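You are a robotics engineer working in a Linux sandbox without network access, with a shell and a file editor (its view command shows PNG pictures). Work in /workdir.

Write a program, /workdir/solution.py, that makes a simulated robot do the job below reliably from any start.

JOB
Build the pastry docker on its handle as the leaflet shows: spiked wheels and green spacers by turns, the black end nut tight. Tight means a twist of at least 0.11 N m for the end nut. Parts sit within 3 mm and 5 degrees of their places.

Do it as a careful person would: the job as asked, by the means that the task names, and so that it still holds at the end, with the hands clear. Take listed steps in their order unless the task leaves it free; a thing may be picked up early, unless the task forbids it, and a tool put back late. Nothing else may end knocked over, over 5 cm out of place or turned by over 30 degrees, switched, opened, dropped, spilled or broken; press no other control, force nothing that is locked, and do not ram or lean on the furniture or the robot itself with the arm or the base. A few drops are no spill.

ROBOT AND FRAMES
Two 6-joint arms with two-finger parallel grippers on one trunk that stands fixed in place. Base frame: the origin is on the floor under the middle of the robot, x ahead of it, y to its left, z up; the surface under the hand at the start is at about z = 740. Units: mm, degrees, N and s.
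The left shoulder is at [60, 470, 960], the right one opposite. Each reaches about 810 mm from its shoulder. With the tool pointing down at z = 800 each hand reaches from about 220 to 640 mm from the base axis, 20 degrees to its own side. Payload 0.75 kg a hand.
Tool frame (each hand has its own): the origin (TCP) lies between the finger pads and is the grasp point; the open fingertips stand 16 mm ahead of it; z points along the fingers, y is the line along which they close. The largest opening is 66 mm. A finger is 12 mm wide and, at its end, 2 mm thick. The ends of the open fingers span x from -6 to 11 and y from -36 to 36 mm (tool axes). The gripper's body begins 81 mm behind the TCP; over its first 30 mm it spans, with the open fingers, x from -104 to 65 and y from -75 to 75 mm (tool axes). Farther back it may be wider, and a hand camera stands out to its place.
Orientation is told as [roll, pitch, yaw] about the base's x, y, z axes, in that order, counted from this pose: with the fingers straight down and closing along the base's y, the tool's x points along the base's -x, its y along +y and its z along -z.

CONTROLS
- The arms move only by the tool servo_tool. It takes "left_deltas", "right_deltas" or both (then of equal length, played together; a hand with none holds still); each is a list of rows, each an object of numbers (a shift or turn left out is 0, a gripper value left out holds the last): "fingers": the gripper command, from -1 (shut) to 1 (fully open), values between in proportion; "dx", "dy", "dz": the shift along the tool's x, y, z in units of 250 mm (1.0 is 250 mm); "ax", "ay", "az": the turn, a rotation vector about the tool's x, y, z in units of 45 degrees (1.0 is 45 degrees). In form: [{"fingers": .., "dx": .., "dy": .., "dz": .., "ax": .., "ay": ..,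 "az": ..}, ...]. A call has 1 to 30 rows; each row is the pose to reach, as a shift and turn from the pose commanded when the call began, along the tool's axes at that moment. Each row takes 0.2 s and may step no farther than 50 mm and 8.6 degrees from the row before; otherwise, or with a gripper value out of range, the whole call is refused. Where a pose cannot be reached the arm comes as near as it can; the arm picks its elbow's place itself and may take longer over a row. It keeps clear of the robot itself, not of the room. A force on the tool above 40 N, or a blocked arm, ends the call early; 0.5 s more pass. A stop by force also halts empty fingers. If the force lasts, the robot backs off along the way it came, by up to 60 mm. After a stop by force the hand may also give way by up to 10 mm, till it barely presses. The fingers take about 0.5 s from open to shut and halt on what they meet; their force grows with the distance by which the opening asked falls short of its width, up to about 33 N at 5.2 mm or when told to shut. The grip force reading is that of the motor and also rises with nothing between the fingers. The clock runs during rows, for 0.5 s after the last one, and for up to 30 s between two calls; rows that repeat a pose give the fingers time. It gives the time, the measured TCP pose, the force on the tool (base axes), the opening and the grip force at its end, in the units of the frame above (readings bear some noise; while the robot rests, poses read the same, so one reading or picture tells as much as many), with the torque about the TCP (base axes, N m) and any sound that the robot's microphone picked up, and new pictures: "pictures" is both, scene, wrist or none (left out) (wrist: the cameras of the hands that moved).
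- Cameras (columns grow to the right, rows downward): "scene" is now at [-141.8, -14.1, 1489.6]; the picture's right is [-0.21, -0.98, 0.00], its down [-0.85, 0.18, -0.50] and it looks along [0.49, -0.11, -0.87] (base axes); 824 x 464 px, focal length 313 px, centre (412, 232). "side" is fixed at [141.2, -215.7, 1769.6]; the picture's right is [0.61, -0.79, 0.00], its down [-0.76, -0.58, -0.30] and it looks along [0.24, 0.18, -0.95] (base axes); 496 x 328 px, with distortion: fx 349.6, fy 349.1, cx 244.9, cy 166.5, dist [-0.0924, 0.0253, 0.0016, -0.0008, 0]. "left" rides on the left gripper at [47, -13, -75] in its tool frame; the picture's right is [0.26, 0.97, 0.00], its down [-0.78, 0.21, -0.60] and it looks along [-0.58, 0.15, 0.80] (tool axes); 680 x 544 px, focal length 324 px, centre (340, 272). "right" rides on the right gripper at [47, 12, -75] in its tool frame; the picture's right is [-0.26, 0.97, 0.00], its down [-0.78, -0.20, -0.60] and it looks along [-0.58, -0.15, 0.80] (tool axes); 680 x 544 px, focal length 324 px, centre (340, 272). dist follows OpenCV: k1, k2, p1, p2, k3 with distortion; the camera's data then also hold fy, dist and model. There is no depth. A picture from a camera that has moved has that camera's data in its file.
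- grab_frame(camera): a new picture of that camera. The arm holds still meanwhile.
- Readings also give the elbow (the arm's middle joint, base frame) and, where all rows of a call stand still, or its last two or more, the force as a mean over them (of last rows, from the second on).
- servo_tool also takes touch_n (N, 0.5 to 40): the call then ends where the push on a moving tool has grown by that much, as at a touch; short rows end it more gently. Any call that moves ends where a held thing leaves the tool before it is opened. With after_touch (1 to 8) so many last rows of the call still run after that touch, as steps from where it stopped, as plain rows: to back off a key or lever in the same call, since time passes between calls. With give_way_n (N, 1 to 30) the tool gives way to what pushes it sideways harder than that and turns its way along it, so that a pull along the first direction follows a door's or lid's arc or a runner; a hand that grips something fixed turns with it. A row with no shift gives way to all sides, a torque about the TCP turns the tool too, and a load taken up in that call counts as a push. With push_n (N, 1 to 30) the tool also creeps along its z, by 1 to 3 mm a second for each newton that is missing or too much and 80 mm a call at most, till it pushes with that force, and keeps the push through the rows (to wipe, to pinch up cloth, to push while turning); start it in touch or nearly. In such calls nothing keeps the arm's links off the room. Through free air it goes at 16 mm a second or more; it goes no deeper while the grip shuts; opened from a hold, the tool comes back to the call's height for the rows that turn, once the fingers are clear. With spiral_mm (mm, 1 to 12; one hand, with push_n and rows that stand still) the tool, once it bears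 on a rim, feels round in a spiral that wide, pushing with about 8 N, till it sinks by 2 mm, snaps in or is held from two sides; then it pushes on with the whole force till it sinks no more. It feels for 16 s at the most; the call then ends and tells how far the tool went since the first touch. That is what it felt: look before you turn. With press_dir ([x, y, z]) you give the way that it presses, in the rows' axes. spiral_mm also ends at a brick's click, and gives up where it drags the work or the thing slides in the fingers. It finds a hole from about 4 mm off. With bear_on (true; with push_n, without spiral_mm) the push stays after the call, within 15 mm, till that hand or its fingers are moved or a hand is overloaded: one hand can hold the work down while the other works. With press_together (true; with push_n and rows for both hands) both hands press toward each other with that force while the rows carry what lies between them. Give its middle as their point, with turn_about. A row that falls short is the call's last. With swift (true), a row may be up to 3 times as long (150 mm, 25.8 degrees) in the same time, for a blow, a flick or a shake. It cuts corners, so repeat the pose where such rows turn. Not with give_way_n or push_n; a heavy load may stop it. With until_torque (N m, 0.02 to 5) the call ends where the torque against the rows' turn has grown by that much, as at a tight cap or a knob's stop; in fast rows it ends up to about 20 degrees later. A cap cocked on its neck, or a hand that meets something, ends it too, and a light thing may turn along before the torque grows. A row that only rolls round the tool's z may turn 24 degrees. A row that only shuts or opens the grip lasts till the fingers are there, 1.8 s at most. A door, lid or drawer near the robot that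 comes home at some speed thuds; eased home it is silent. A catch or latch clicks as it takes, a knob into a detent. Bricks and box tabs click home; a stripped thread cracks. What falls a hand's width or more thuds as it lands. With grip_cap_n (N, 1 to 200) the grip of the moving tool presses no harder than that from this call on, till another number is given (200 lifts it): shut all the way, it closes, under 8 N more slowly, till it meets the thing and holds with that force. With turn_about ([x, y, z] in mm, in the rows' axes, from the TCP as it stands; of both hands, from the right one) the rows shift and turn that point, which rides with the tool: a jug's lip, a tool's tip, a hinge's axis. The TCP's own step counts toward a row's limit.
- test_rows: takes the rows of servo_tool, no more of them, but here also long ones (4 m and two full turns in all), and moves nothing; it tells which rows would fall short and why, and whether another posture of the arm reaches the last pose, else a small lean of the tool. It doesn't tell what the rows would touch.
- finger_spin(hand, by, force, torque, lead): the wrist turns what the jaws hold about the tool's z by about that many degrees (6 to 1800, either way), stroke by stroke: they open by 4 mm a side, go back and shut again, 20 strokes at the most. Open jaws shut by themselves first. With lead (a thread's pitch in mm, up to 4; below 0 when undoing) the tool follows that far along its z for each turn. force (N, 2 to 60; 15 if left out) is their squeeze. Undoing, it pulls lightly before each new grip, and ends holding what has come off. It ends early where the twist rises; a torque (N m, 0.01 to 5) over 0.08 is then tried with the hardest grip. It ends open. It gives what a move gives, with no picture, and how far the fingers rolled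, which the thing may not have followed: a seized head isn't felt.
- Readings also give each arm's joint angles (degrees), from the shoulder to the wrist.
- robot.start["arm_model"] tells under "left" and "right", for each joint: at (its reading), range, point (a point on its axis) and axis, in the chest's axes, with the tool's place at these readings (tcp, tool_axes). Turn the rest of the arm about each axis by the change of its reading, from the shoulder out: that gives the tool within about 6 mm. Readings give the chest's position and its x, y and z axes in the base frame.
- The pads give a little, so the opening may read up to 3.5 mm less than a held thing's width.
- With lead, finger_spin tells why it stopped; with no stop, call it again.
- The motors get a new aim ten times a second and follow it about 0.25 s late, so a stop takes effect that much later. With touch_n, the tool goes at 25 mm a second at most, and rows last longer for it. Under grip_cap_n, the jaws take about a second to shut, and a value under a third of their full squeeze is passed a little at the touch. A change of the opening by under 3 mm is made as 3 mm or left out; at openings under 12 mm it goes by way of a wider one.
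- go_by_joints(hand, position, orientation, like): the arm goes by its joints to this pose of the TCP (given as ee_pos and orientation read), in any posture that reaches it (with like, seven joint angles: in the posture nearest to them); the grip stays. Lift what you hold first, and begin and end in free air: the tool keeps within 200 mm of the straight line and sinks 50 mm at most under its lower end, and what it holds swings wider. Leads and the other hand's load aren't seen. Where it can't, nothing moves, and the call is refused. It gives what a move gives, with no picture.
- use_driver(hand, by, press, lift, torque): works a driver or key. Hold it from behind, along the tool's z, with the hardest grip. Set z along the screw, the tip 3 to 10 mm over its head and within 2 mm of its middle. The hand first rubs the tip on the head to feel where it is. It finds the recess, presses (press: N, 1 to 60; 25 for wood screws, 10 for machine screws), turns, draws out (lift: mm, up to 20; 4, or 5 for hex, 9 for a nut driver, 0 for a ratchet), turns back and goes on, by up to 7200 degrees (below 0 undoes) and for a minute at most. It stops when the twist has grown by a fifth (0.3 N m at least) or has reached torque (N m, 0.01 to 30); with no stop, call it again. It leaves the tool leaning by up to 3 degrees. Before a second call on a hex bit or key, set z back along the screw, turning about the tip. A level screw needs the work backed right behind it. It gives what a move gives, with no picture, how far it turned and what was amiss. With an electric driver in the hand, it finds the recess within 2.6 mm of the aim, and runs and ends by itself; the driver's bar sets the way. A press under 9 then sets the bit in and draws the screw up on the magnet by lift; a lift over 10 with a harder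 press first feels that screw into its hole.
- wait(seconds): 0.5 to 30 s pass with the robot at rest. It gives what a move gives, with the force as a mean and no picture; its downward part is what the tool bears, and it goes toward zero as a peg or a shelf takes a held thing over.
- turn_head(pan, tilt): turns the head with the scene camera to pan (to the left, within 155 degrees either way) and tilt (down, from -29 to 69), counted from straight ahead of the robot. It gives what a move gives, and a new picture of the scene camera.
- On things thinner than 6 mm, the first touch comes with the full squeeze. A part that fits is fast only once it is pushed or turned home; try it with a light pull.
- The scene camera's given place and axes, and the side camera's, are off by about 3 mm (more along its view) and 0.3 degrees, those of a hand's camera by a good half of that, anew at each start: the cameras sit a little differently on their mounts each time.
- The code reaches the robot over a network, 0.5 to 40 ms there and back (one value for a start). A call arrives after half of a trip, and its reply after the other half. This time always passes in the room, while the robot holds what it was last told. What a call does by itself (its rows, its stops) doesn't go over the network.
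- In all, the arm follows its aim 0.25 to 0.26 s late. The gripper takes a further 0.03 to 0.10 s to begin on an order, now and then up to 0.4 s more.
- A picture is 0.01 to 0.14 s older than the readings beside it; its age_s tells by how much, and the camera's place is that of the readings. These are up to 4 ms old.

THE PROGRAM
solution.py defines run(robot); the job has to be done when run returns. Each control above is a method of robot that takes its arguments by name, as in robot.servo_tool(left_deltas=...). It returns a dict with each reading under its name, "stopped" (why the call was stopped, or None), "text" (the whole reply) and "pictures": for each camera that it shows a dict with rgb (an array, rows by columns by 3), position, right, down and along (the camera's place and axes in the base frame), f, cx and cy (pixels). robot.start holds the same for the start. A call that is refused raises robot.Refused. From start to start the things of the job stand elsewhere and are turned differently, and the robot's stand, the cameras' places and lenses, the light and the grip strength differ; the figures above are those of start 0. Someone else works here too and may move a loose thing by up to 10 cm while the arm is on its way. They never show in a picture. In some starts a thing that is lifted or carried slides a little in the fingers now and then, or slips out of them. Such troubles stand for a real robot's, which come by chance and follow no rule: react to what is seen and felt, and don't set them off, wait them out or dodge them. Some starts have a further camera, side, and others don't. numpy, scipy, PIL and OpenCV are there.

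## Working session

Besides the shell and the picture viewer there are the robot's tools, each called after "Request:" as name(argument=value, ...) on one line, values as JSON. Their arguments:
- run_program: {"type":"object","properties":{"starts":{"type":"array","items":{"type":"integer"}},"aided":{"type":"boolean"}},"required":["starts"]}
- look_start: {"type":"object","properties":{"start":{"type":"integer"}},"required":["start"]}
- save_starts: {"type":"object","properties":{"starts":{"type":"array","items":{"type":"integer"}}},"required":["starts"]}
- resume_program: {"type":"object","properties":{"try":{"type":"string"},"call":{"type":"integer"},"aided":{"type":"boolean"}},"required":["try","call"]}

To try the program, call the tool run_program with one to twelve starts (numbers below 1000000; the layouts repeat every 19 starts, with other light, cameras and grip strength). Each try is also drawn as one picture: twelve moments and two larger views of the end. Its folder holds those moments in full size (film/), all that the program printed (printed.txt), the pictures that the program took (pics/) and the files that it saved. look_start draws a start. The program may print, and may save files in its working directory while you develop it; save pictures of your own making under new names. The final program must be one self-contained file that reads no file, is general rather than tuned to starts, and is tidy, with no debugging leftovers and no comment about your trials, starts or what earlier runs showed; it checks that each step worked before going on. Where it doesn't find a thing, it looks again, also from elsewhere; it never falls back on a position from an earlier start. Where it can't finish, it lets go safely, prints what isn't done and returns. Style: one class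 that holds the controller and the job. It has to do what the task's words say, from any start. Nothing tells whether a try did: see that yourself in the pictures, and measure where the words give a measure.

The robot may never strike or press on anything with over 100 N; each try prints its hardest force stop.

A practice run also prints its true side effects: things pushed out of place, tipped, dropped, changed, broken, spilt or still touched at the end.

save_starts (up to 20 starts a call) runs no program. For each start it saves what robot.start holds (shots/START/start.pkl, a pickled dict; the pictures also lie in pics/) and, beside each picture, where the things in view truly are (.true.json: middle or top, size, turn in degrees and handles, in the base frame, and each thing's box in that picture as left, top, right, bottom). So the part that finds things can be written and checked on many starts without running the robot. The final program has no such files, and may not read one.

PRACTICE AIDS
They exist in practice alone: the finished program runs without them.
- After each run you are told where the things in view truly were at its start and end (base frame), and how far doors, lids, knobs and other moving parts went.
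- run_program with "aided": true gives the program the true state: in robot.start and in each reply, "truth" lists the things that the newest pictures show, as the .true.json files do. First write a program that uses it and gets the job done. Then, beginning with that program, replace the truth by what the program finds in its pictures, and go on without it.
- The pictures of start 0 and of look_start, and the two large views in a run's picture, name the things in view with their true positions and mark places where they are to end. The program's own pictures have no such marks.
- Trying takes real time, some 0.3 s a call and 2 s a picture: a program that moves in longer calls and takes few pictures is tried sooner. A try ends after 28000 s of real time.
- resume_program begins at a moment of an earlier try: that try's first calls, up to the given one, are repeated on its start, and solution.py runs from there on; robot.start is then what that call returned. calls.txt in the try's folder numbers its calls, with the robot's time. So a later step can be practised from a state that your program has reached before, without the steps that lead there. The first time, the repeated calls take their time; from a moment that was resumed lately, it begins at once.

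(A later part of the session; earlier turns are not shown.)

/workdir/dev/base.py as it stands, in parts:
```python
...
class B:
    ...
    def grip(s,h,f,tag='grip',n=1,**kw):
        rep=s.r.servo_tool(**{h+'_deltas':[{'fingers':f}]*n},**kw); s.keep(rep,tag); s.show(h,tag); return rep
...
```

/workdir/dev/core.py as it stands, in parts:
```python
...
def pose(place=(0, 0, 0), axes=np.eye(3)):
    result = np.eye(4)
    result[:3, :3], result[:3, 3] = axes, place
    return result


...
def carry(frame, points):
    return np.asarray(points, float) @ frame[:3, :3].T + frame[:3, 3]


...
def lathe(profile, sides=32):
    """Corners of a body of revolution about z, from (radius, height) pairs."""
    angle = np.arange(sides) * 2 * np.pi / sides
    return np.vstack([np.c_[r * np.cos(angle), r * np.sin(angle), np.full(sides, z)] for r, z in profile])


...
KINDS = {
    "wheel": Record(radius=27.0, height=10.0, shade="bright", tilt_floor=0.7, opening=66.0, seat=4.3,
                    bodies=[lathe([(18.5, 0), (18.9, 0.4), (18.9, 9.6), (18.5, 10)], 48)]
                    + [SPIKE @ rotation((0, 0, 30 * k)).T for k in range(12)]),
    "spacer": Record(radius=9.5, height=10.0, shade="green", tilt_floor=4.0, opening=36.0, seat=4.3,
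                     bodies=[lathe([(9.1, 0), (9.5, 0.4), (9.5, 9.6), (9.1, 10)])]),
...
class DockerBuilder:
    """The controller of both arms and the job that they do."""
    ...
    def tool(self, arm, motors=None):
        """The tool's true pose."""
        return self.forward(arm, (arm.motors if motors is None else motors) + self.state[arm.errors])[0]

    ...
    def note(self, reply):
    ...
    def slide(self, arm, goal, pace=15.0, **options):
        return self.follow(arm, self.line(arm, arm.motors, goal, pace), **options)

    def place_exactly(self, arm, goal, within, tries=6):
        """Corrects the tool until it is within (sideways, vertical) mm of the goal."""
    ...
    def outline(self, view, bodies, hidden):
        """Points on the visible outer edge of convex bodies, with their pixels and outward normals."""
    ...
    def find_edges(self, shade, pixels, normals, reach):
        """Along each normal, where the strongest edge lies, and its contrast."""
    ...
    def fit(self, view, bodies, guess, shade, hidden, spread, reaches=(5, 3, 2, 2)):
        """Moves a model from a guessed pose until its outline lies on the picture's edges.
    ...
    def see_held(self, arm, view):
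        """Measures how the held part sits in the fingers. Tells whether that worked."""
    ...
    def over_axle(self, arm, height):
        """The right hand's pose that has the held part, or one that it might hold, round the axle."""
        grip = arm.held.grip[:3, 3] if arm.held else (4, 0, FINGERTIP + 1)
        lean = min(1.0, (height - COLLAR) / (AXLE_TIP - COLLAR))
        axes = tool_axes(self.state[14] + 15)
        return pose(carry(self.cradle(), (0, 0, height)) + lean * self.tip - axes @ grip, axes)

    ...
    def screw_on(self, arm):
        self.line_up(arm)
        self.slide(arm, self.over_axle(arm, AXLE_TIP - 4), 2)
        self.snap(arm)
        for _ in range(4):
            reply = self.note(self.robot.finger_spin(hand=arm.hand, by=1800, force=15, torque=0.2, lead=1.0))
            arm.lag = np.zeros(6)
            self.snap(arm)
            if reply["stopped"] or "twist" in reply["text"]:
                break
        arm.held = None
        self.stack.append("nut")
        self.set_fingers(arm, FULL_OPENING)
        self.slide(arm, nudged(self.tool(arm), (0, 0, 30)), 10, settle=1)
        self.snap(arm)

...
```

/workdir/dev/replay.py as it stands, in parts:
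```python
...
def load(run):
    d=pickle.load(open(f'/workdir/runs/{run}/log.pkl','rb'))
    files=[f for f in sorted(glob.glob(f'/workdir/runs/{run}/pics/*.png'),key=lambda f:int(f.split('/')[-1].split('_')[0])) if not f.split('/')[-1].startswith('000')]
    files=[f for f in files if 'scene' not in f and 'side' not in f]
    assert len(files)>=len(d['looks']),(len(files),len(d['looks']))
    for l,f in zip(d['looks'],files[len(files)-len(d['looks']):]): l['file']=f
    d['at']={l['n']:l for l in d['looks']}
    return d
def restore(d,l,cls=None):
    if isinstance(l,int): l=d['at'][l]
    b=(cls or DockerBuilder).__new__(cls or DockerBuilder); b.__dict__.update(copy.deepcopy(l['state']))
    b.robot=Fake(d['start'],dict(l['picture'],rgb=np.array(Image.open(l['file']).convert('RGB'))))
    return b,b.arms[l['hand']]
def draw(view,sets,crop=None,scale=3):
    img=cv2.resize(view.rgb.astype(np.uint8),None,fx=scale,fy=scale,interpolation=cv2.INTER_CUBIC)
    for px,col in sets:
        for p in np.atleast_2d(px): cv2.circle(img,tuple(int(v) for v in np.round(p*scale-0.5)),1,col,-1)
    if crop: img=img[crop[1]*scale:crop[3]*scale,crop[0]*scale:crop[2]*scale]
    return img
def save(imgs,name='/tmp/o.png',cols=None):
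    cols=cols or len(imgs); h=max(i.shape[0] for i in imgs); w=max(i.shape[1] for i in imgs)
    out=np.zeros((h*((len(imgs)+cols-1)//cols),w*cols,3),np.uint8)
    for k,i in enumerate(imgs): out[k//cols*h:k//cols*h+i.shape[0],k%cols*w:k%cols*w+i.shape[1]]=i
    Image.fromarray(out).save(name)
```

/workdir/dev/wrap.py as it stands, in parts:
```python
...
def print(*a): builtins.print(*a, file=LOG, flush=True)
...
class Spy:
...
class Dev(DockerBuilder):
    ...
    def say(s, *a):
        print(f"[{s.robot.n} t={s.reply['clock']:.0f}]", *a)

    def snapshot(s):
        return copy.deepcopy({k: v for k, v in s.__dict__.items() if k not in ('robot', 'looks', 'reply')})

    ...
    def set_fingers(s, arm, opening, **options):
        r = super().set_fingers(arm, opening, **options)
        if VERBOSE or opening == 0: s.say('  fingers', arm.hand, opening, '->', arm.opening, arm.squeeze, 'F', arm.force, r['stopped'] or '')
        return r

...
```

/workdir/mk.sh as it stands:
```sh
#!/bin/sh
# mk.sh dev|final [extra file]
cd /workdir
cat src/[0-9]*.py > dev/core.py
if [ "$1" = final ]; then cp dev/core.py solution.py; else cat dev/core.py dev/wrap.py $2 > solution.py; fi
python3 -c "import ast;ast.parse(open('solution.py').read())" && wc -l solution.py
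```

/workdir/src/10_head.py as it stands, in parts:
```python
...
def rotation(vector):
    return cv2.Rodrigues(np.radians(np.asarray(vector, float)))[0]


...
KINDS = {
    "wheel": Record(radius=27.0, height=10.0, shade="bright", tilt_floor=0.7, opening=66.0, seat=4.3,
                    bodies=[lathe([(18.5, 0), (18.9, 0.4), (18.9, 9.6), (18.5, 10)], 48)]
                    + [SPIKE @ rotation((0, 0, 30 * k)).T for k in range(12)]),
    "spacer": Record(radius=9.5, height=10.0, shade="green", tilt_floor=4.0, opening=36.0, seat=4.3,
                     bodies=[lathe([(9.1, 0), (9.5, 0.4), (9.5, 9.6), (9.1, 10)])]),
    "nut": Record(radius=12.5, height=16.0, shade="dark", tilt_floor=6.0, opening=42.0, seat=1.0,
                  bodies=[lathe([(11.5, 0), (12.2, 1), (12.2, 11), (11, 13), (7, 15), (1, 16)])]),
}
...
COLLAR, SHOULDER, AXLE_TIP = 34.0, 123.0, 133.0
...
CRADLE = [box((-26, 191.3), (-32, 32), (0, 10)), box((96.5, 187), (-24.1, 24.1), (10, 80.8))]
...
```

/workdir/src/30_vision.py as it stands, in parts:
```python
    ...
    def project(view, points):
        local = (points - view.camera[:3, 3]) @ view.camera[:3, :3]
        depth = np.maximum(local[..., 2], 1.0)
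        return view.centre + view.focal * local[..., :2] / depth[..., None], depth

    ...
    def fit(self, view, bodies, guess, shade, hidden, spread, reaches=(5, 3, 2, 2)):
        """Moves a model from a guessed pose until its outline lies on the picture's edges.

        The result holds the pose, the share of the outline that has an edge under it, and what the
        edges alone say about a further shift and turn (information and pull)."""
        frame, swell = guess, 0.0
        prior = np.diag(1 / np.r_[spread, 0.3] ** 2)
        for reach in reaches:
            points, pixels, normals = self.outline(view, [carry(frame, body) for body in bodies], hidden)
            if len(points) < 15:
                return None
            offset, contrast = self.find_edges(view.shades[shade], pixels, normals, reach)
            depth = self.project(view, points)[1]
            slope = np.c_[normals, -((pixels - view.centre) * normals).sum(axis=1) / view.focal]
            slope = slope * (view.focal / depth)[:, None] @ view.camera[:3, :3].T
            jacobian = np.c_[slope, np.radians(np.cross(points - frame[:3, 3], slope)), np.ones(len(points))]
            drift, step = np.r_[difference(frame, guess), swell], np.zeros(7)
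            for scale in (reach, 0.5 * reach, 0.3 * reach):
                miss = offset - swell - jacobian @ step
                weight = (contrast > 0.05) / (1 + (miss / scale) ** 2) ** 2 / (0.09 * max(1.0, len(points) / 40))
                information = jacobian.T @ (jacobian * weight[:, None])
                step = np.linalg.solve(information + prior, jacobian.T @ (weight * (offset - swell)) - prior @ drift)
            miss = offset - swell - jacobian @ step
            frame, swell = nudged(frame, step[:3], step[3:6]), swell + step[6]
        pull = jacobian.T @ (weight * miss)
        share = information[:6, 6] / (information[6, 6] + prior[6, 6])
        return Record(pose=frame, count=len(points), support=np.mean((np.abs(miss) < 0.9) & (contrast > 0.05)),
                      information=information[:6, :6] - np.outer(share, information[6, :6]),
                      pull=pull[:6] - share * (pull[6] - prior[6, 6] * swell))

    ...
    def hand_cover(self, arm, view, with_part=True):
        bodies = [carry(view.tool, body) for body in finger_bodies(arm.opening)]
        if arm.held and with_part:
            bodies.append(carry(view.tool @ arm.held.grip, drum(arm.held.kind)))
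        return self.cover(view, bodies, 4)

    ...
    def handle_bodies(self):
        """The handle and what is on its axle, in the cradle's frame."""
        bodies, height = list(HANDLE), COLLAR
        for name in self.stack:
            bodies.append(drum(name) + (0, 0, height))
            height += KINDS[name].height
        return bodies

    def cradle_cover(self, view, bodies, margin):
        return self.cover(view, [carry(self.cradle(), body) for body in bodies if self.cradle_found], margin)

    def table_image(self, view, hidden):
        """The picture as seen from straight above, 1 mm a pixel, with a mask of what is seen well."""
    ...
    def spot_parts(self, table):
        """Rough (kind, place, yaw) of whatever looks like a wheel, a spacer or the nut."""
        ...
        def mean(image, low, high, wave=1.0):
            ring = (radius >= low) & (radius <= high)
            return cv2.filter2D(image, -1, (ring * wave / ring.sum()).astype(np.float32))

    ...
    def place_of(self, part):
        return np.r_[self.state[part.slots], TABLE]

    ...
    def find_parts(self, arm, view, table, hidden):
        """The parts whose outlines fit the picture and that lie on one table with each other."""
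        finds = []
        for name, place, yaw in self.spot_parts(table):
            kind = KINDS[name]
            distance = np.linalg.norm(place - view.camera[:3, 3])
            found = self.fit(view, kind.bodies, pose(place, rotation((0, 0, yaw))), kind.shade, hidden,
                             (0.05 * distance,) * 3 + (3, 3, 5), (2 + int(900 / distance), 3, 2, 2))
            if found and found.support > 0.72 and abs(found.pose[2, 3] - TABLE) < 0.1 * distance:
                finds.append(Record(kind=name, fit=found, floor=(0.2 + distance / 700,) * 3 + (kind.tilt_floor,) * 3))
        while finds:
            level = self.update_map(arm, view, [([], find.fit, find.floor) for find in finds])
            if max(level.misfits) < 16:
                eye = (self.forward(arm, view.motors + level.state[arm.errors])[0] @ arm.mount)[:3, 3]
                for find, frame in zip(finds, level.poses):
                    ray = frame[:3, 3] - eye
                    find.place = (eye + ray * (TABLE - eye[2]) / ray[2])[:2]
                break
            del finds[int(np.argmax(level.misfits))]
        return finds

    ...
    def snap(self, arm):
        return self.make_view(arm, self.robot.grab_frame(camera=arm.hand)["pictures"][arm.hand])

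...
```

```bash
cd /workdir && tail -14 runs/007_start0/log.txt | cut -c1-330; cat > dev/t19.py <<'EOF'
from replay import *
imgs=[]
for run in ('007_start0','007_start1'):
    d=load(run)
    for n,name,kw,r in d['log']:
        if name=='finger_spin': print(r['text'].replace('\n',' | ')[:900]); 
    for l in d['looks'][-7:]:
        print(l['n'],[(t['centre'],t['yaw'],t.get('tilt'),t.get('foot_top_z')) for t in l['truth'] if t['name']=='end nut'])
        b,arm=restore(d,l); v=b.snap(arm); imgs.append(draw(v,[],(270,110,430,320),2))
save(imgs,cols=7)
EOF
python3 dev/t19.py
```

```text
[292 t=362]   held True [ 3.4  0.2 14.7] change [ 1.   0.2 -1.9 -1.2 -2.1  0.9] opening 23.4
[292 t=362] picked
[292 t=362] SCREW_ON
[293 t=367]   move right 20 to [ 406.4 -146.   911.7] miss [ 1.4 -2.2 -1.3 -0.3 -0.5 -0. ] F [2.9 2.4 2.3]   [400.0, -147.0, 904.0]
[294 t=368]   move right 3 to [ 406.7 -146.1  898.7] miss [ 1.6 -0.7  3.1  0.4 -0.3 -0. ] F [1.  2.3 3.9]   [401.0, -147.0, 890.0]
[295 t=368]   held True [ 3.5  0.3 14.3] change [ 0.   0.2 -0.5 -0.3 -1.1 -1.2] opening 23.4
[296 t=370]   move right 3 to [ 406.8 -146.2  891.3] miss [ 1.5 -1.9  1.2 -0.1 -0.4 -0.3] F [1.8 2.  4.6]   [401.0, -148.0, 881.0]
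[297 t=370]   move right 1 to [ 406.8 -146.2  891.3] miss [ 1.2 -1.4  1.1 -0.1 -0.3  0. ] F [-5.8 -6.5  2.6]   [400.0, -148.0, 881.0]
[298 t=371]   move right 1 to [ 406.8 -146.2  891.3] miss [ 0.8  1.   1.   0.1 -0.1 -0.1] F [-5.8 -7.5  3.7]   [400.0, -145.0, 881.0]
[299 t=373]   move right 5 to [ 406.8 -146.2  883.3] miss [ 1.4  2.1  8.7  0.8 -0.5 -0.1] F [ 0.3 -2.4 18.9]   [400.0, -144.0, 880.0]
  [301] finger_spin {'hand': 'right', 'by': 1800, 'force': 15, 'torque': 0.2, 'lead': 1.0} stopped: the grip shut on nothing | heard: thud / fingers rolled: 130.0 / strokes: 2 / stopped: the grip shut on nothing
[303 t=395]   fingers right 66.0 -> 66.0 0.0 F [-0.8 -0.9  0.5] 
[304 t=397]   move right 4 to [ 402.7 -149.4  917.5] miss [-1.7 -1.  -5.1 -0.3  0.4  0.2] F [ 0.2 -0.2 -5.1]   
[305 t=397] screw_on -> None
clock: 393.9 | left_ee_pos: [267.6, 336.3, 987.2] | left_orientation: [-2.1, 1.0, 0.0] | left_wrist_force: [5.1, -3.6, 1.1] | left_mean force: [5.41, -3.89, 1.16] | left_wrist_torque: [0.06, 0.03, -0.03] | left_opening: 66.0 | left_grasp_force: 0.1 | left_joint angles: [30.9, -19.5, 0.0, 124.2, 2.4, 75.2, 30.3] | left_elbow: [22.2, 493.2, 1263.0] | right_ee_pos: [402.3, -157.9, 882.7] | right_orientation: [2.5, -5.1, -130.6] | right_wrist_force: [3.2, 3.2, 5.1] | right_mean force: [3.81, 4.14, 5.14] | right_wrist_torque: [0.05, -0.07, -0.02] | right_opening: 4.9 | right_grasp_force: 17.5 | right_joint angles: [43.6, 29.7, 0.0, 81.7, -3.1, 73.4, 175.0] | right_elbow: [204.8, -332.0, 1191.2] | chest position: [-0.2, -0.1, 959.9] | chest axes: [[1.0, 0.0, 0.0001], [0.0, 1.0, 0.0], [-0.0001, 0.0, 1.0]] | head pan, tilt: [-12.2, 60.0] | heard: thud | fingers rolled: 130.0 | strokes: 2 | stopp
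282 [([529.0, -215.0, 748.0], -48.0, 0, [740.0, 756.0])]
285 [([529.0, -215.0, 748.0], -48.0, 0, [740.0, 756.0])]
292 [([530.0, -218.0, 780.0], -48.0, 1, [772.0, 789.0])]
295 [([401.0, -147.0, 890.0], -118.0, 0, [882.0, 898.0])]
300 [([400.0, -144.0, 880.0], -117.0, 2, [872.0, 889.0])]
302 [([453.0, -386.0, 753.0], 112.0, 97, [738.0, 767.0])]
305 [([453.0, -386.0, 753.0], 112.0, 97, [738.0, 767.0])]
clock: 463.1 | left_ee_pos: [266.8, 350.8, 979.4] | left_orientation: [1.2, 0.0, -0.6] | left_wrist_force: [4.5, -3.1, 0.0] | left_mean force: [5.27, -3.55, 0.05] | left_wrist_torque: [-0.1, -0.19, -0.06] | left_opening: 66.0 | left_grasp_force: 0.0 | left_joint angles: [30.8, -20.2, 0.0, 126.3, -1.1, 74.5, 30.5] | left_elbow: [18.9, 493.9, 1262.1] | right_ee_pos: [360.3, -103.8, 878.5] | right_orientation: [-3.4, 1.4, -103.7] | right_wrist_force: [2.6, 3.2, 2.2] | right_mean force: [1.55, 2.26, 2.04] | right_wrist_torque: [-0.17, 0.13, 0.05] | right_opening: 66.0 | right_grasp_force: 0.2 | right_joint angles: [49.1, 29.0, 0.0, 83.6, 4.0, 67.7, 151.2] | right_elbow: [188.9, -321.1, 1193.1] | chest position: [-0.0, 0.0, 960.1] | chest axes: [[1.0, 0.0, 0.0], [0.0, 1.0, 0.0], [0.0, 0.0, 1.0]] | head pan, tilt: [-14.5, 58.0] | fingers rolled: 201.0 | strokes: 5
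clock: 502.3 | left_ee_pos: [266.8, 350.8, 979.4] | left_orientation: [1.2, 0.0, -0.6] | left_wrist_force: [4.2, -2.7, -0.3] | left_mean force: [5.19, -3.49, -0.16] | left_wrist_torque: [-0.05, -0.18, -0.03] | left_opening: 66.0 | left_grasp_force: 0.0 | left_joint angles: [30.8, -20.2, 0.0, 126.3, -1.1, 74.5, 30.5] | left_elbow: [18.9, 493.9, 1262.1] | right_ee_pos: [361.3, -105.5, 880.5] | right_orientation: [-0.9, 4.1, -44.0] | right_wrist_force: [3.4, 3.9, 5.2] | right_mean force: [2.75, 2.88, 4.96] | right_wrist_torque: [-0.15, 0.1, 0.01] | right_opening: 30.0 | right_grasp_force: 14.4 | right_joint angles: [48.7, 29.0, 0.0, 83.3, 4.5, 68.4, 91.0] | right_elbow: [189.9, -321.9, 1194.0] | chest position: [-0.0, 0.0, 960.1] | chest axes: [[1.0, 0.0, 0.0], [0.0, 1.0, 0.0], [0.0, 0.0, 1.0]] | head pan, tilt: [-14.5, 58.0] | fingers rolled: 60.0 | strokes: 1 | stopped: the grip shut on n
309 [([433.0, -223.0, 748.0], -71.0, 0, [740.0, 756.0])]
316 [([435.0, -223.0, 783.0], -72.0, 0, [775.0, 791.0])]
319 [([362.0, -114.0, 889.0], -62.0, 1, [881.0, 897.0])]
322 [([361.0, -110.0, 880.0], -62.0, 1, [871.0, 888.0])]
324 [([361.0, -108.0, 879.0], 126.0, 1, [871.0, 888.0])]
326 [([361.0, -109.0, 879.0], 127.0, 1, [871.0, 887.0])]
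329 [([361.0, -114.0, 879.0], 128.0, 1, [871.0, 888.0])]
```

View /tmp/o.png

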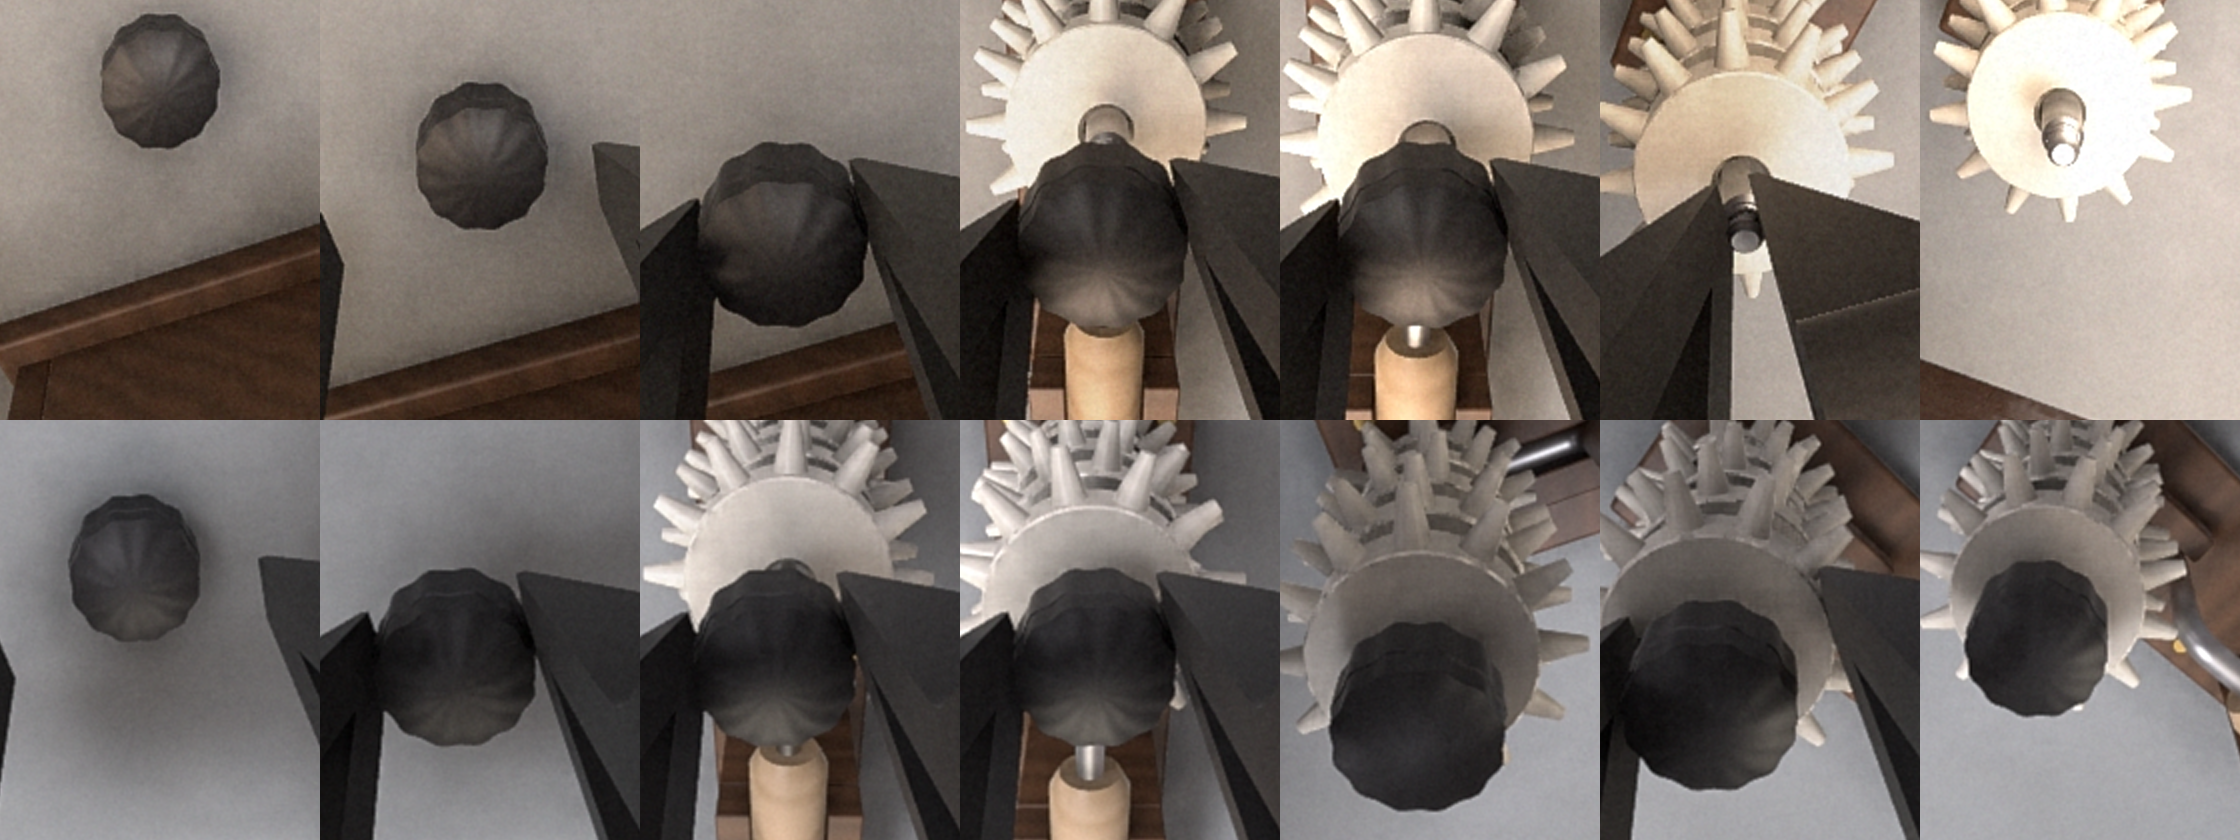

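```bash
cd /workdir && cat > dev/t20.py <<'EOF'
from replay import *
rows=[]
for run in ('007_start0','007_start1'):
    d=load(run)
    for l in d['looks']:
        T=[t for t in l['truth'] if t['name']=='end nut' and t['centre'][2]<750]
        if not T or l['hand']!='right' or l['state']['arms']['right'].held: continue
        b,arm=restore(d,l); 
        if not b.cradle_found: continue
        v=b.snap(arm); P=[p for p in b.parts if p.kind=='nut']
        if not P: continue
        c=b.place_of(P[0]); r=c-v.camera[:3,3]; dist=np.linalg.norm(r); ang=np.degrees(np.arccos(-r[2]/dist)); px=b.project(v,c+(0,0,8))[0]
        if dist<260 and 30<px[0]<650 and 30<px[1]<510 and not b.hand_cover(arm,v)[int(px[1]),int(px[0])]:
            z=r+(0,0,8); z/=np.linalg.norm(z); x=np.cross(z,(0,0,1)); x/=np.linalg.norm(x); y=np.cross(z,x)
            a,bb=np.meshgrid(np.arange(-20,20,0.1),np.arange(-20,20,0.1))
            q=b.project(v,c+(0,0,8)+a[...,None]*x+bb[...,None]*y)[0]-0.5
            im=cv2.remap(v.rgb,q.astype(np.float32),None,cv2.INTER_CUBIC); im=(255*(im.clip(0,255)/255)**0.55).astype(np.uint8)
            cv2.putText(im,f'{l["n"]} {dist:.0f} {ang:.0f}',(5,20),0,0.6,(255,0,0),2); rows.append((ang,im))
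rows.sort(key=lambda r:-r[0]); save([r[1] for r in rows[:8]+rows[-4:]],cols=4)
EOF
python3 dev/t20.py && echo ok
```

```text
ok
```

View /tmp/o.png

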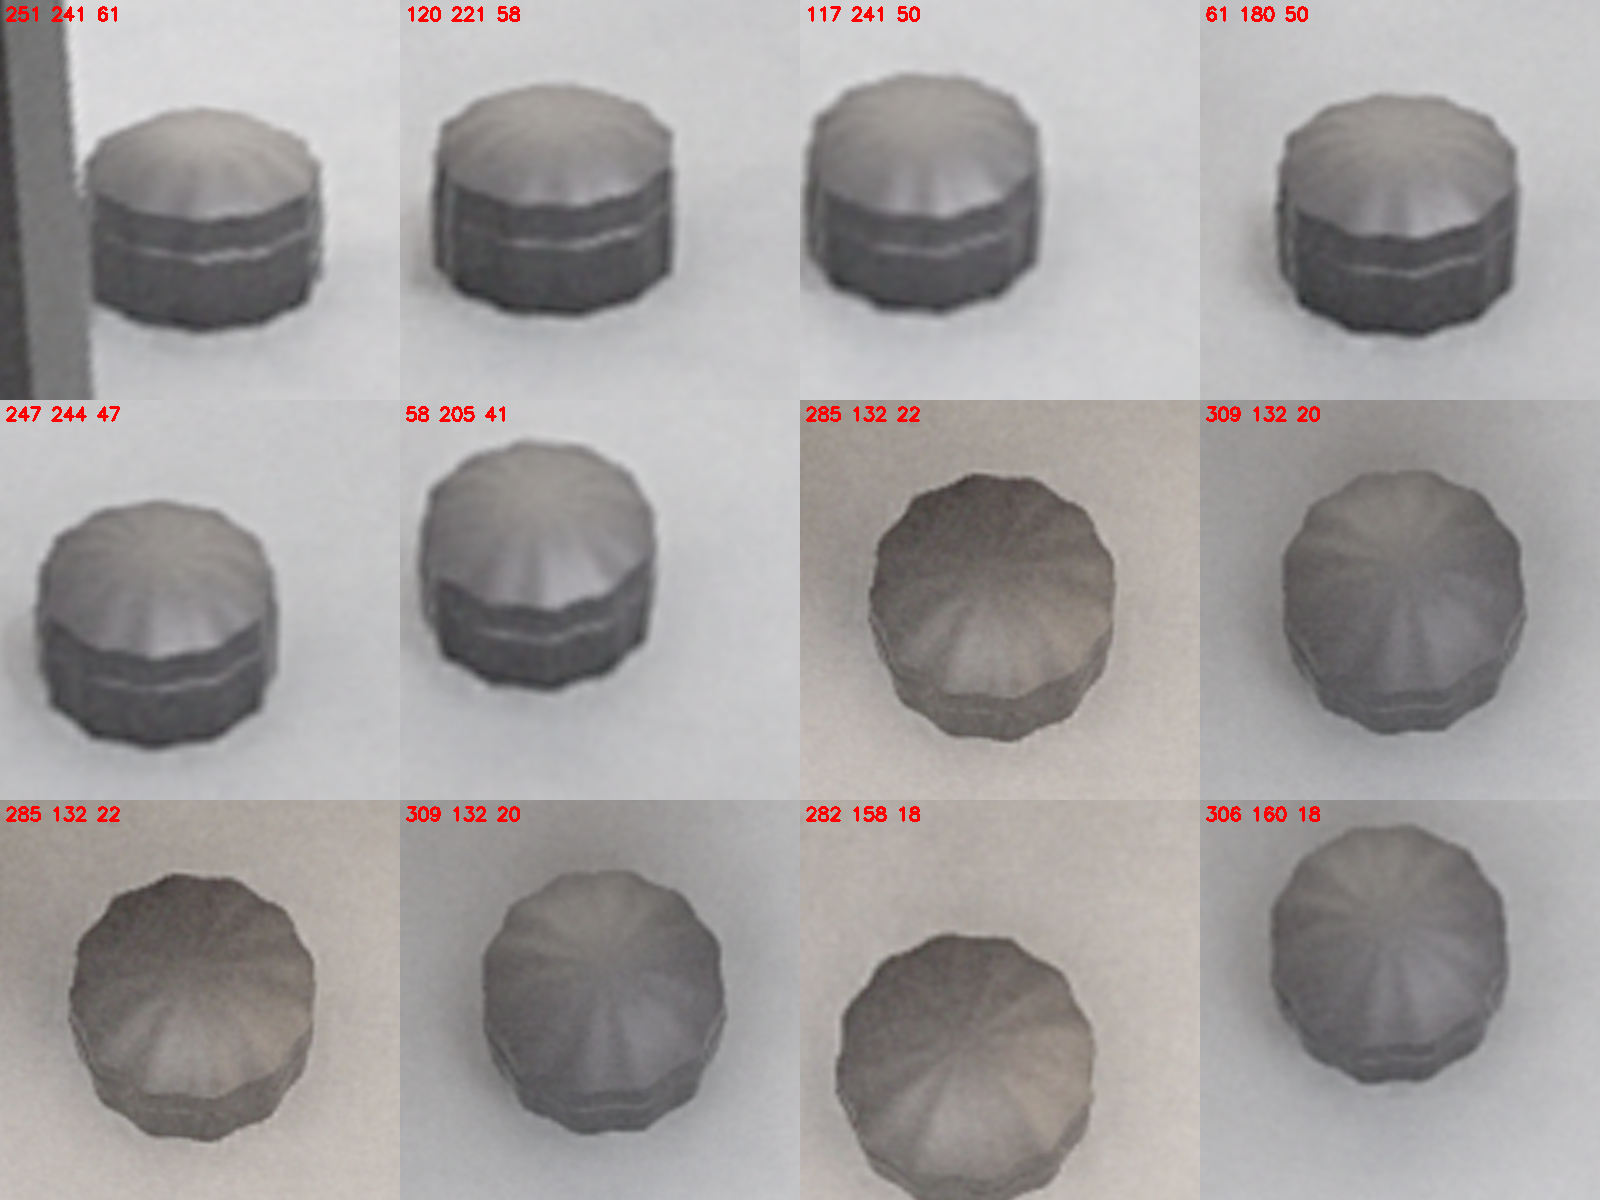

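```bash
cd /workdir && cat > dev/t21.py <<'EOF'
from replay import *
import core
from scipy.optimize import least_squares
data=[]
for run in ('007_start0','007_start1'):
    d=load(run)
    for l in d['looks']:
        T=[t for t in l['truth'] if t['name']=='end nut' and t['centre'][2]<750]
        if not T or l['hand']!='right' or l['state']['arms']['right'].held or not l['state']['cradle_found']: continue
        b,arm=restore(d,l); P=[p for p in b.parts if p.kind=='nut']
        if not P: continue
        c=b.place_of(P[0]); v=b.snap(arm); r=c-v.camera[:3,3]; dist=np.linalg.norm(r); px=b.project(v,c+(0,0,8))[0]
        if not(dist<260 and 30<px[0]<650 and 30<px[1]<510 and not b.hand_cover(arm,v)[int(px[1]),int(px[0])]): continue
        hid=b.hand_cover(arm,v)
        bodies=[lathe([(12.0,0),(12.0,8.5),(11.75,12.5),(7,14.8),(1,16)],48)]
        f=b.fit(v,bodies,pose(c),'dark',hid,(8,8,0.3,.1,.1,.1),(14,8,5,3,2,2))
        if not f or f.support<0.6: continue
        pts,pix,nor=b.outline(v,[carry(f.pose,x) for x in bodies],hid); off,con=b.find_edges(v.shades['dark'],pix,nor,3)
        v.shades=None; v.rgb=None
        data.append((v,f.pose[:3,3],(pix+nor*off[:,None])[con>0.05],nor[con>0.05],dist))
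print(len(data),[round(x[4]) for x in data])
def res(p):
    body=lathe([(p[0],0),(p[0],8.5),(p[1],p[2]),(7,p[3]),(1,16)],48); out=[]
    for k,(v,c,e,n,dist) in enumerate(data):
        px=DockerBuilder.project(v,body+c+np.r_[p[5+2*k:7+2*k],0])[0]
        out.append((e*n).sum(1)-(px@n.T).max(0)-p[4])
    return np.concatenate(out+[[p[4]/0.1]])
r=least_squares(res,np.r_[12,11.75,12.5,14.8,0,np.zeros(2*len(data))],loss='soft_l1',f_scale=0.5); print(r.x[:5],np.std(r.fun))
for run,ns in (('007_start0',(292,295,300)),('007_start1',(316,319,322))):
    d=load(run)
    for n in ns:
        b,arm=restore(d,n); p=r.x; core.KINDS['nut'].bodies=[lathe([(p[0],0),(p[0],8.5),(p[1],p[2]),(7,p[3]),(1,16)],48)]; arm.held.grip[2,3]=17
        print(n,b.see_held(arm,b.snap(arm)),arm.held.grip[:3,3])
EOF
python3 dev/t21.py; awk '/\[86 t/,/\[126 t/' runs/007_start0/log.txt | grep -v "move\b" | cut -c1-200
```

```text
10 [158, 132, 205, 180, 241, 221, 244, 241, 160, 132]
[12.37 11.92 12.26 15.53 -0.24] 0.5763284107727642
292 True [ 2.06 -0.32 17.38]
295 True [ 2.16 -0.07 16.89]
300 True [ 2.22 -0.26 16.83]
316 True [-0.39 -0.16 18.44]
319 True [-0.14 -0.01 17.75]
322 True [ 0.01 -0.13 17.44]
[86 t=100] look left at [325.8  29.3 791.4] moved [0. 0. 0. 0. 0. 0.] cradle False [ 6.4  0.7 -0.1]  map nssswww 0.4s
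[86 t=100]   held True [ 4.9  0.3 17.3] change [-0.1 -0.   0.1 -0.3 -0.1 -0.1] opening 51.2
[88 t=104]   fingers left 66.0 -> 65.5 0.0 F [1.5 0.8 2.7] 
[90 t=106] look left at [324.5  26.9 814.1] moved [ 0.5 -0.5 -0.2 -0.1 -0.1 -0. ] cradle True [ 6.6  0.9 -0.2]  w[7 1] w[5 0] map nssswwww 0.5s
[90 t=106] relay -> None
[90 t=106] PICK wheel [323.8  28.2] right yaw -2 pitch 0 cost 0
[94 t=115] look right at [324.8  23.1 805.7] moved [-2.8  0.3 -4.5 -0.3  0.1 -0.1] cradle True [ 6.9  1.3 -0.2]  w[7 1] w[5 0] map nssswwww 0.5s
[96 t=117] look right at [329.8  27.  776.1] moved [ 0.3  0.2 -0.1  0.   0.   0. ] cradle True [ 6.9  1.3 -0.2]  map nssswwww 0.5s
[96 t=117] PICK FAILED
[96 t=117] PICK wheel [447.  113.4] left yaw -35 pitch 0 cost 36
[100 t=127] look left at [448.8 114.5 811.4] moved [-3.1  1.1 -1.4  0.3  0.1  0.7] cradle True [4.5 3.6 0.3]  w[3 2] w[4 4] map nssswwww 0.5s
[102 t=128] look left at [447.4 111.4 780.2] moved [ 0.   0.2  1.1 -0.  -0.1  0. ] cradle False [4.3 3.9 0.3]  w[3 3] w[3 4] map nssswwww 0.5s
[104 t=132]   fingers left 0 -> 51.2 33.1 F [ 4.7 -2.6 12.6] 
[106 t=133]   held True [ 3.4  0.2 17. ] change [-0.2  0.2 -0.6 -0.2  0.1  0.1] opening 51.2
[106 t=133] picked
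[106 t=133] RELAY
[108 t=136] look left at [296.7 -45.8 792.4] moved [0. 0. 0. 0. 0. 0.] cradle False [4.3 3.9 0.3]  map nssswww 0.4s
[108 t=136]   held True [ 3.3  0.2 17.2] change [-0.1  0.   0.2 -0.1 -0.3 -0.1] opening 51.2
[110 t=140]   fingers left 66.0 -> 65.8 0.1 F [-1.3  1.8  2. ] 
[112 t=141] look left at [291.  -49.3 811.1] moved [-0.7 -1.1 -0.1 -0.3  0.1 -0.2] cradle True [4.3 3.8 0.3]  w[3 2] w[1 2] map nssswwww 0.5s
[112 t=141] relay -> None
[112 t=141] PICK wheel [292.  -45.4] right yaw -5 pitch 0 cost 1
[116 t=151] look right at [299.3 -42.9 818. ] moved [ 1.7  2.8  1.5  0.  -0.   0.1] cradle True [4.8 4.4 0.4]  w[4 5] w[3 2] map nssswwww 0.5s
[118 t=152] look right at [296.7 -43.2 779.8] moved [-0.1  1.  -1.  -0.1  0.   0.1] cradle True [5.2 4.9 0.4]  map nssswwww 0.5s
[118 t=152] PICK FAILED
[118 t=152] PICK wheel [320.9  30.9] right yaw -2 pitch 0 cost 0
[120 t=155] look right at [325.9  30.1 814.7] moved [ 0.5 -0.6 -0.5 -0.1 -0.1 -0.1] cradle True [5.8 5.7 0.5]  w[5 6] w[2 4] w[5 3] map nssswwww 0.5s
[122 t=156] look right at [326.7  31.7 780.5] moved [ 0.1 -0.2 -0.1 -0.   0.   0. ] cradle True [5.7 5.7 0.5]  map nssswwww 0.5s
[122 t=156] PICK FAILED
[122 t=156] PICK wheel [293.7 -43.8] right yaw -4 pitch 0 cost 1
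[124 t=158] look right at [296.6 -44.1 813.6] moved [ 0.8  1.2  0.4  0.2 -0.1  0.1] cradle True [5.8 5.8 0.5]  w[5 3] w[5 6] map nssswwww 0.5s
[126 t=160] look right at [298.2 -44.8 780.3] moved [-0.1  0.4 -0.3 -0.1  0.   0.1] cradle True [5.9 6.  0.5]  map nssswwww 0.4s
```

```bash
cd /workdir && cat > dev/why.py <<'EOF'
from replay import *
def why(run,ns,only=None,scale=2,half=110):
    d=load(run); imgs=[]
    for n in ns:
        b,arm=restore(d,n); v=b.snap(arm); hid=b.hand_cover(arm,v)|b.cradle_cover(v,CRADLE+b.handle_bodies(),2); t=b.table_image(v,hid); sets=[]
        for name,place,yaw in b.spot_parts(t):
            if only and name!=only: continue
            kind=KINDS[name]; distance=np.linalg.norm(place-v.camera[:3,3])
            f=b.fit(v,kind.bodies,pose(place,rotation((0,0,yaw))),kind.shade,hid,(0.05*distance,)*3+(3,3,5),(2+int(900/distance),3,2,2))
            print(n,name,place,round(distance),f and (round(float(f.support),2),f.count,f.pose[:3,3]-place))
            if f: sets.append((b.outline(v,[carry(f.pose,x) for x in kind.bodies],hid)[1],(255,0,0)))
        imgs.append(draw(v,sets,(340-half,40,340+half,300) if half else None,scale))
    save(imgs,cols=min(len(imgs),4))
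if __name__=='__main__':
    why(sys.argv[1],[int(x) for x in sys.argv[2].split(',')],sys.argv[3] if len(sys.argv)>3 and sys.argv[3]!='all' else None,*[int(x) for x in sys.argv[4:]])
EOF
python3 dev/why.py 007_start0 96,118,122,102 wheel
```

```text
96 wheel [325.  28. 740.] 119 (0.6, 513, array([-1.11,  0.07,  0.63]))
118 wheel [294. -46. 740.] 124 (0.65, 501, array([-1.13,  0.36,  1.18]))
122 wheel [294. -44. 740.] 146 (0.66, 507, array([0.2 , 0.45, 0.04]))
122 wheel [322.  31. 740.] 123 (0.68, 496, array([-0.48,  0.7 , -0.03]))
102 wheel [444. 113. 740.] 123 (0.84, 497, array([-0.53,  0.39, -1.51]))
102 wheel [536.  84. 740.] 181 (0.76, 261, array([ 1.26, -0.2 , -1.05]))
```

View /tmp/o.png

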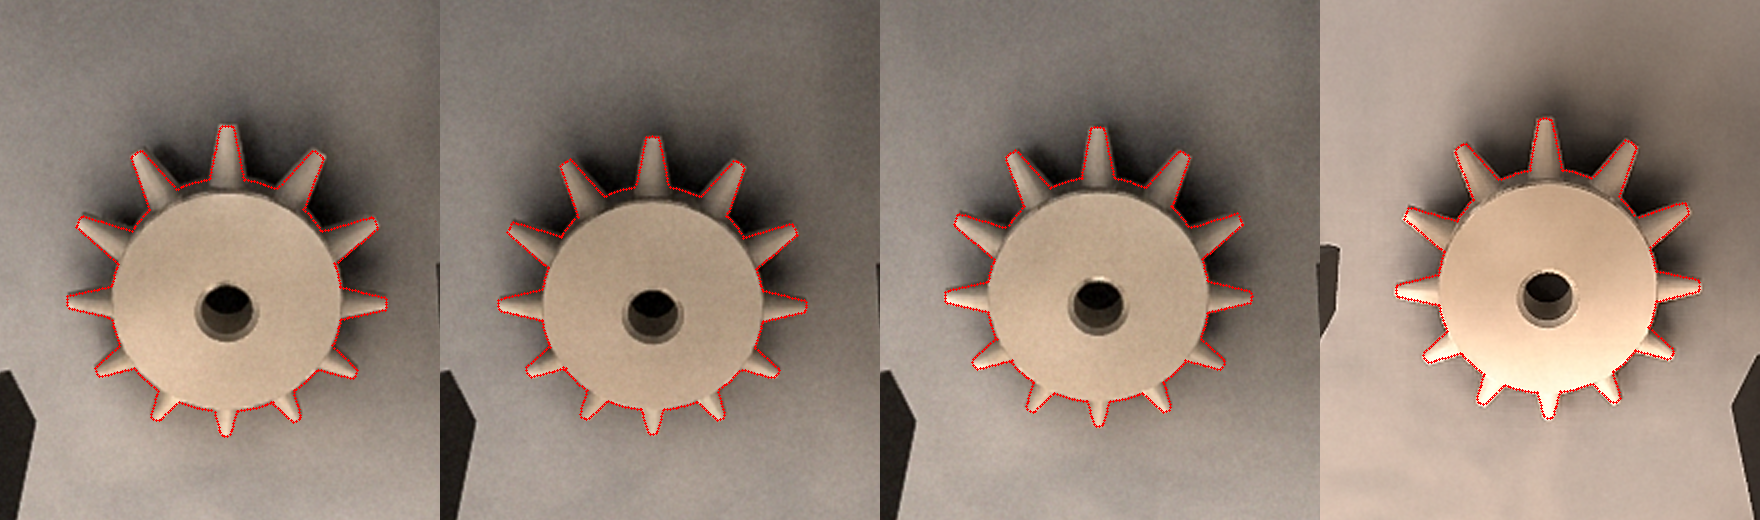

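```bash
cd /workdir && python3 - <<'EOF'
p='src/10_head.py'; s=open(p).read()
s=s.replace("lathe([(11.5, 0), (12.2, 1), (12.2, 11), (11, 13), (7, 15), (1, 16)])","lathe([(12.25, 0), (12.25, 8.5), (11.8, 12.3), (7, 15.3), (1, 16)])")
s=s.replace('shade="bright", tilt_floor=0.7,','shade="bright", support=0.5, tilt_floor=0.7,').replace('shade="green", tilt_floor','shade="green", support=0.72, tilt_floor').replace('shade="dark", tilt_floor=6.0, opening=42.0, seat=1.0','shade="dark", support=0.72, tilt_floor=6.0, opening=42.0, seat=0.0')
open(p,'w').write(s)
p='src/30_vision.py'; s=open(p).read()
s=s.replace("found.support > 0.72 and","found.support > kind.support and")
s=s.replace("        return Record(pose=frame, count=len(points), support=np.mean((np.abs(miss) < 0.9) & (contrast > 0.05)),","        support = np.mean((np.abs(miss) < 0.7 + 0.2 * view.focal / depth) & (contrast > 0.05))\n        return Record(pose=frame, count=len(points), support=support,")
open(p,'w').write(s)
p='dev/wrap.py'; s=open(p).read()
s+='''

def resumed(robot, run, n):
    """A builder in the state that it had before picture n of an earlier try."""
    d = pickle.load(open(f'/workdir/runs/{run}/log.pkl', 'rb'))
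    b = Dev.__new__(Dev)
    b.__dict__.update([l for l in d['looks'] if l['n'] == n][0]['state'])
    b.robot = Spy(robot); b.looks = []; b.robot.n = n - 1
    b.robot.log.append((0, 'start', {}, {k: v for k, v in robot.start.items() if k != 'pictures'}))
    b.note(robot.start)
    return b


def finish(b):
    pickle.dump(dict(looks=b.looks, log=b.robot.log, final=b.snapshot(), start=None), open('log.pkl', 'wb'))
'''
open(p,'w').write(s)
EOF
cat > dev/x1.py <<'EOF'

def run(robot):
    b = resumed(robot, '007_start1', 319); arm = b.arms['right']
    def nut():
        return [(t['centre'], t['yaw'], t.get('tilt')) for t in b.reply.get('truth') or [] if t['name'] in ('end nut', 'docker handle')]
    def roll(angle, step, hold=0, **kw):
        n = int(np.ceil(abs(angle) / step))
        rows = [{'az': angle * k / n / 45, 'fingers': float(arm.fingers)} for k in list(range(1, n + 1)) + [n] * hold]
        r = b.note(b.robot.servo_tool(right_deltas=rows, **kw))
        b.say('roll', angle, 'j6', round(arm.motors[5], 1), 'tool', b.tool(arm)[:3, 3], 'F', arm.force, 'T', r['right_wrist_torque'], 'open', arm.opening, arm.squeeze, r['stopped'], nut())
        return r
    try:
        b.see_held(arm, b.snap(arm))
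        b.slide(arm, b.over_axle(arm, AXLE_TIP + 3), 4)
        b.place_exactly(arm, b.over_axle(arm, AXLE_TIP + 3), (1.0, 2.5))
        b.slide(arm, b.over_axle(arm, AXLE_TIP - 4), 2)
        roll(-165 - arm.motors[5], 15)
        for k in range(12):
            for part in range(2):
                r = roll(165, 15, until_torque=0.1)
                if r['stopped']: break
            if r['stopped']: break
            b.set_fingers(arm, 36)
            roll(-165 - arm.motors[5], 23)
            b.set_fingers(arm, 0, grip_cap_n=12)
        b.snap(arm)
    except Exception:
        print(traceback.format_exc())
    finish(b)
EOF
./mk.sh dev dev/x1.py; sed -n '316,320p' runs/007_start1/calls.txt
```

```text
1132 solution.py
316 385.7 s grab_frame
317 388.7 s servo_tool
318 389.8 s servo_tool
319 389.9 s grab_frame
320 390.9 s servo_tool
```

Request:
resume_program(try="007_start1", call=318, aided=true)

```text
start 1: the program ran to its end; ended at 457 s after 29 calls; force stops 0; side effects: docker nut is still touched; picture: runs/008_start1/film.png
truly, at the start (base frame, mm): spiked wheel middle [250.0, -32.0, 745.0], turned -128.0 degrees; green spacer middle [291.0, -214.0, 745.0], turned 69.0 degrees; spiked wheel middle [336.0, 144.0, 745.0], turned -43.0 degrees; green spacer middle [339.0, -227.0, 745.0], turned -13.0 degrees; spiked wheel middle [428.0, 5.0, 745.0], turned -111.0 degrees; green spacer middle [510.0, -212.0, 745.0], turned 87.0 degrees; spiked wheel middle [451.0, 119.0, 745.0], turned -16.0 degrees; green spacer middle [238.0, -252.0, 745.0], turned 126.0 degrees; spiked wheel middle [531.0, 45.0, 745.0], turned -87.0 degrees; end nut middle [433.0, -223.0, 748.0], turned -71.0 degrees; docker handle middle [444.0,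 -118.0, 812.0], turned -95.0 degrees; large thumb nut middle [358.0, 331.0, 748.0], turned -95.0 degrees; docker leaflet middle [715.0, -142.0, 873.0], turned -98.0 degrees; screw spindle middle [480.0, 351.0, 774.0], turned -95.0 degrees; large thumb nut middle [363.0, 391.0, 748.0], turned -95.0 degrees
truly, at the end (base frame, mm): spiked wheel middle [361.0, -112.0, 779.0], turned -131.0 degrees; green spacer middle [361.0, -113.0, 809.0], turned 66.0 degrees; spiked wheel middle [361.0, -114.0, 838.0], turned -69.0 degrees; green spacer middle [361.0, -112.0, 789.0], turned -11.0 degrees; spiked wheel middle [361.0, -113.0, 799.0], turned -99.0 degrees; green spacer middle [361.0, -114.0, 828.0], turned 6.0 degrees; spiked wheel middle [361.0, -114.0, 819.0], turned -24.0 degrees; green spacer middle [361.0, -115.0, 848.0], turned 107.0 degrees; spiked wheel middle [360.0, -115.0, 859.0], turned -116.0 degrees; end nut middle [361.0, -115.0, 878.0], turned 101.0 degrees; docker handle middle [445.0, -119.0, 812.0], turned -94.0 degrees; large thumb nut middle [358.0, 331.0, 748.0], turned -95.0 degrees; large thumb nut middle [363.0, 391.0, 748.0], turned -95.0 degrees; screw spindle middle [480.0, 351.0, 774.0], turned -95.0 degrees; press bridge middle [319.0, 525.0, 749.0], turned -95.0 degrees; spindle block middle [480.0, 351.0, 757.0], turned -95.0 degrees
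```

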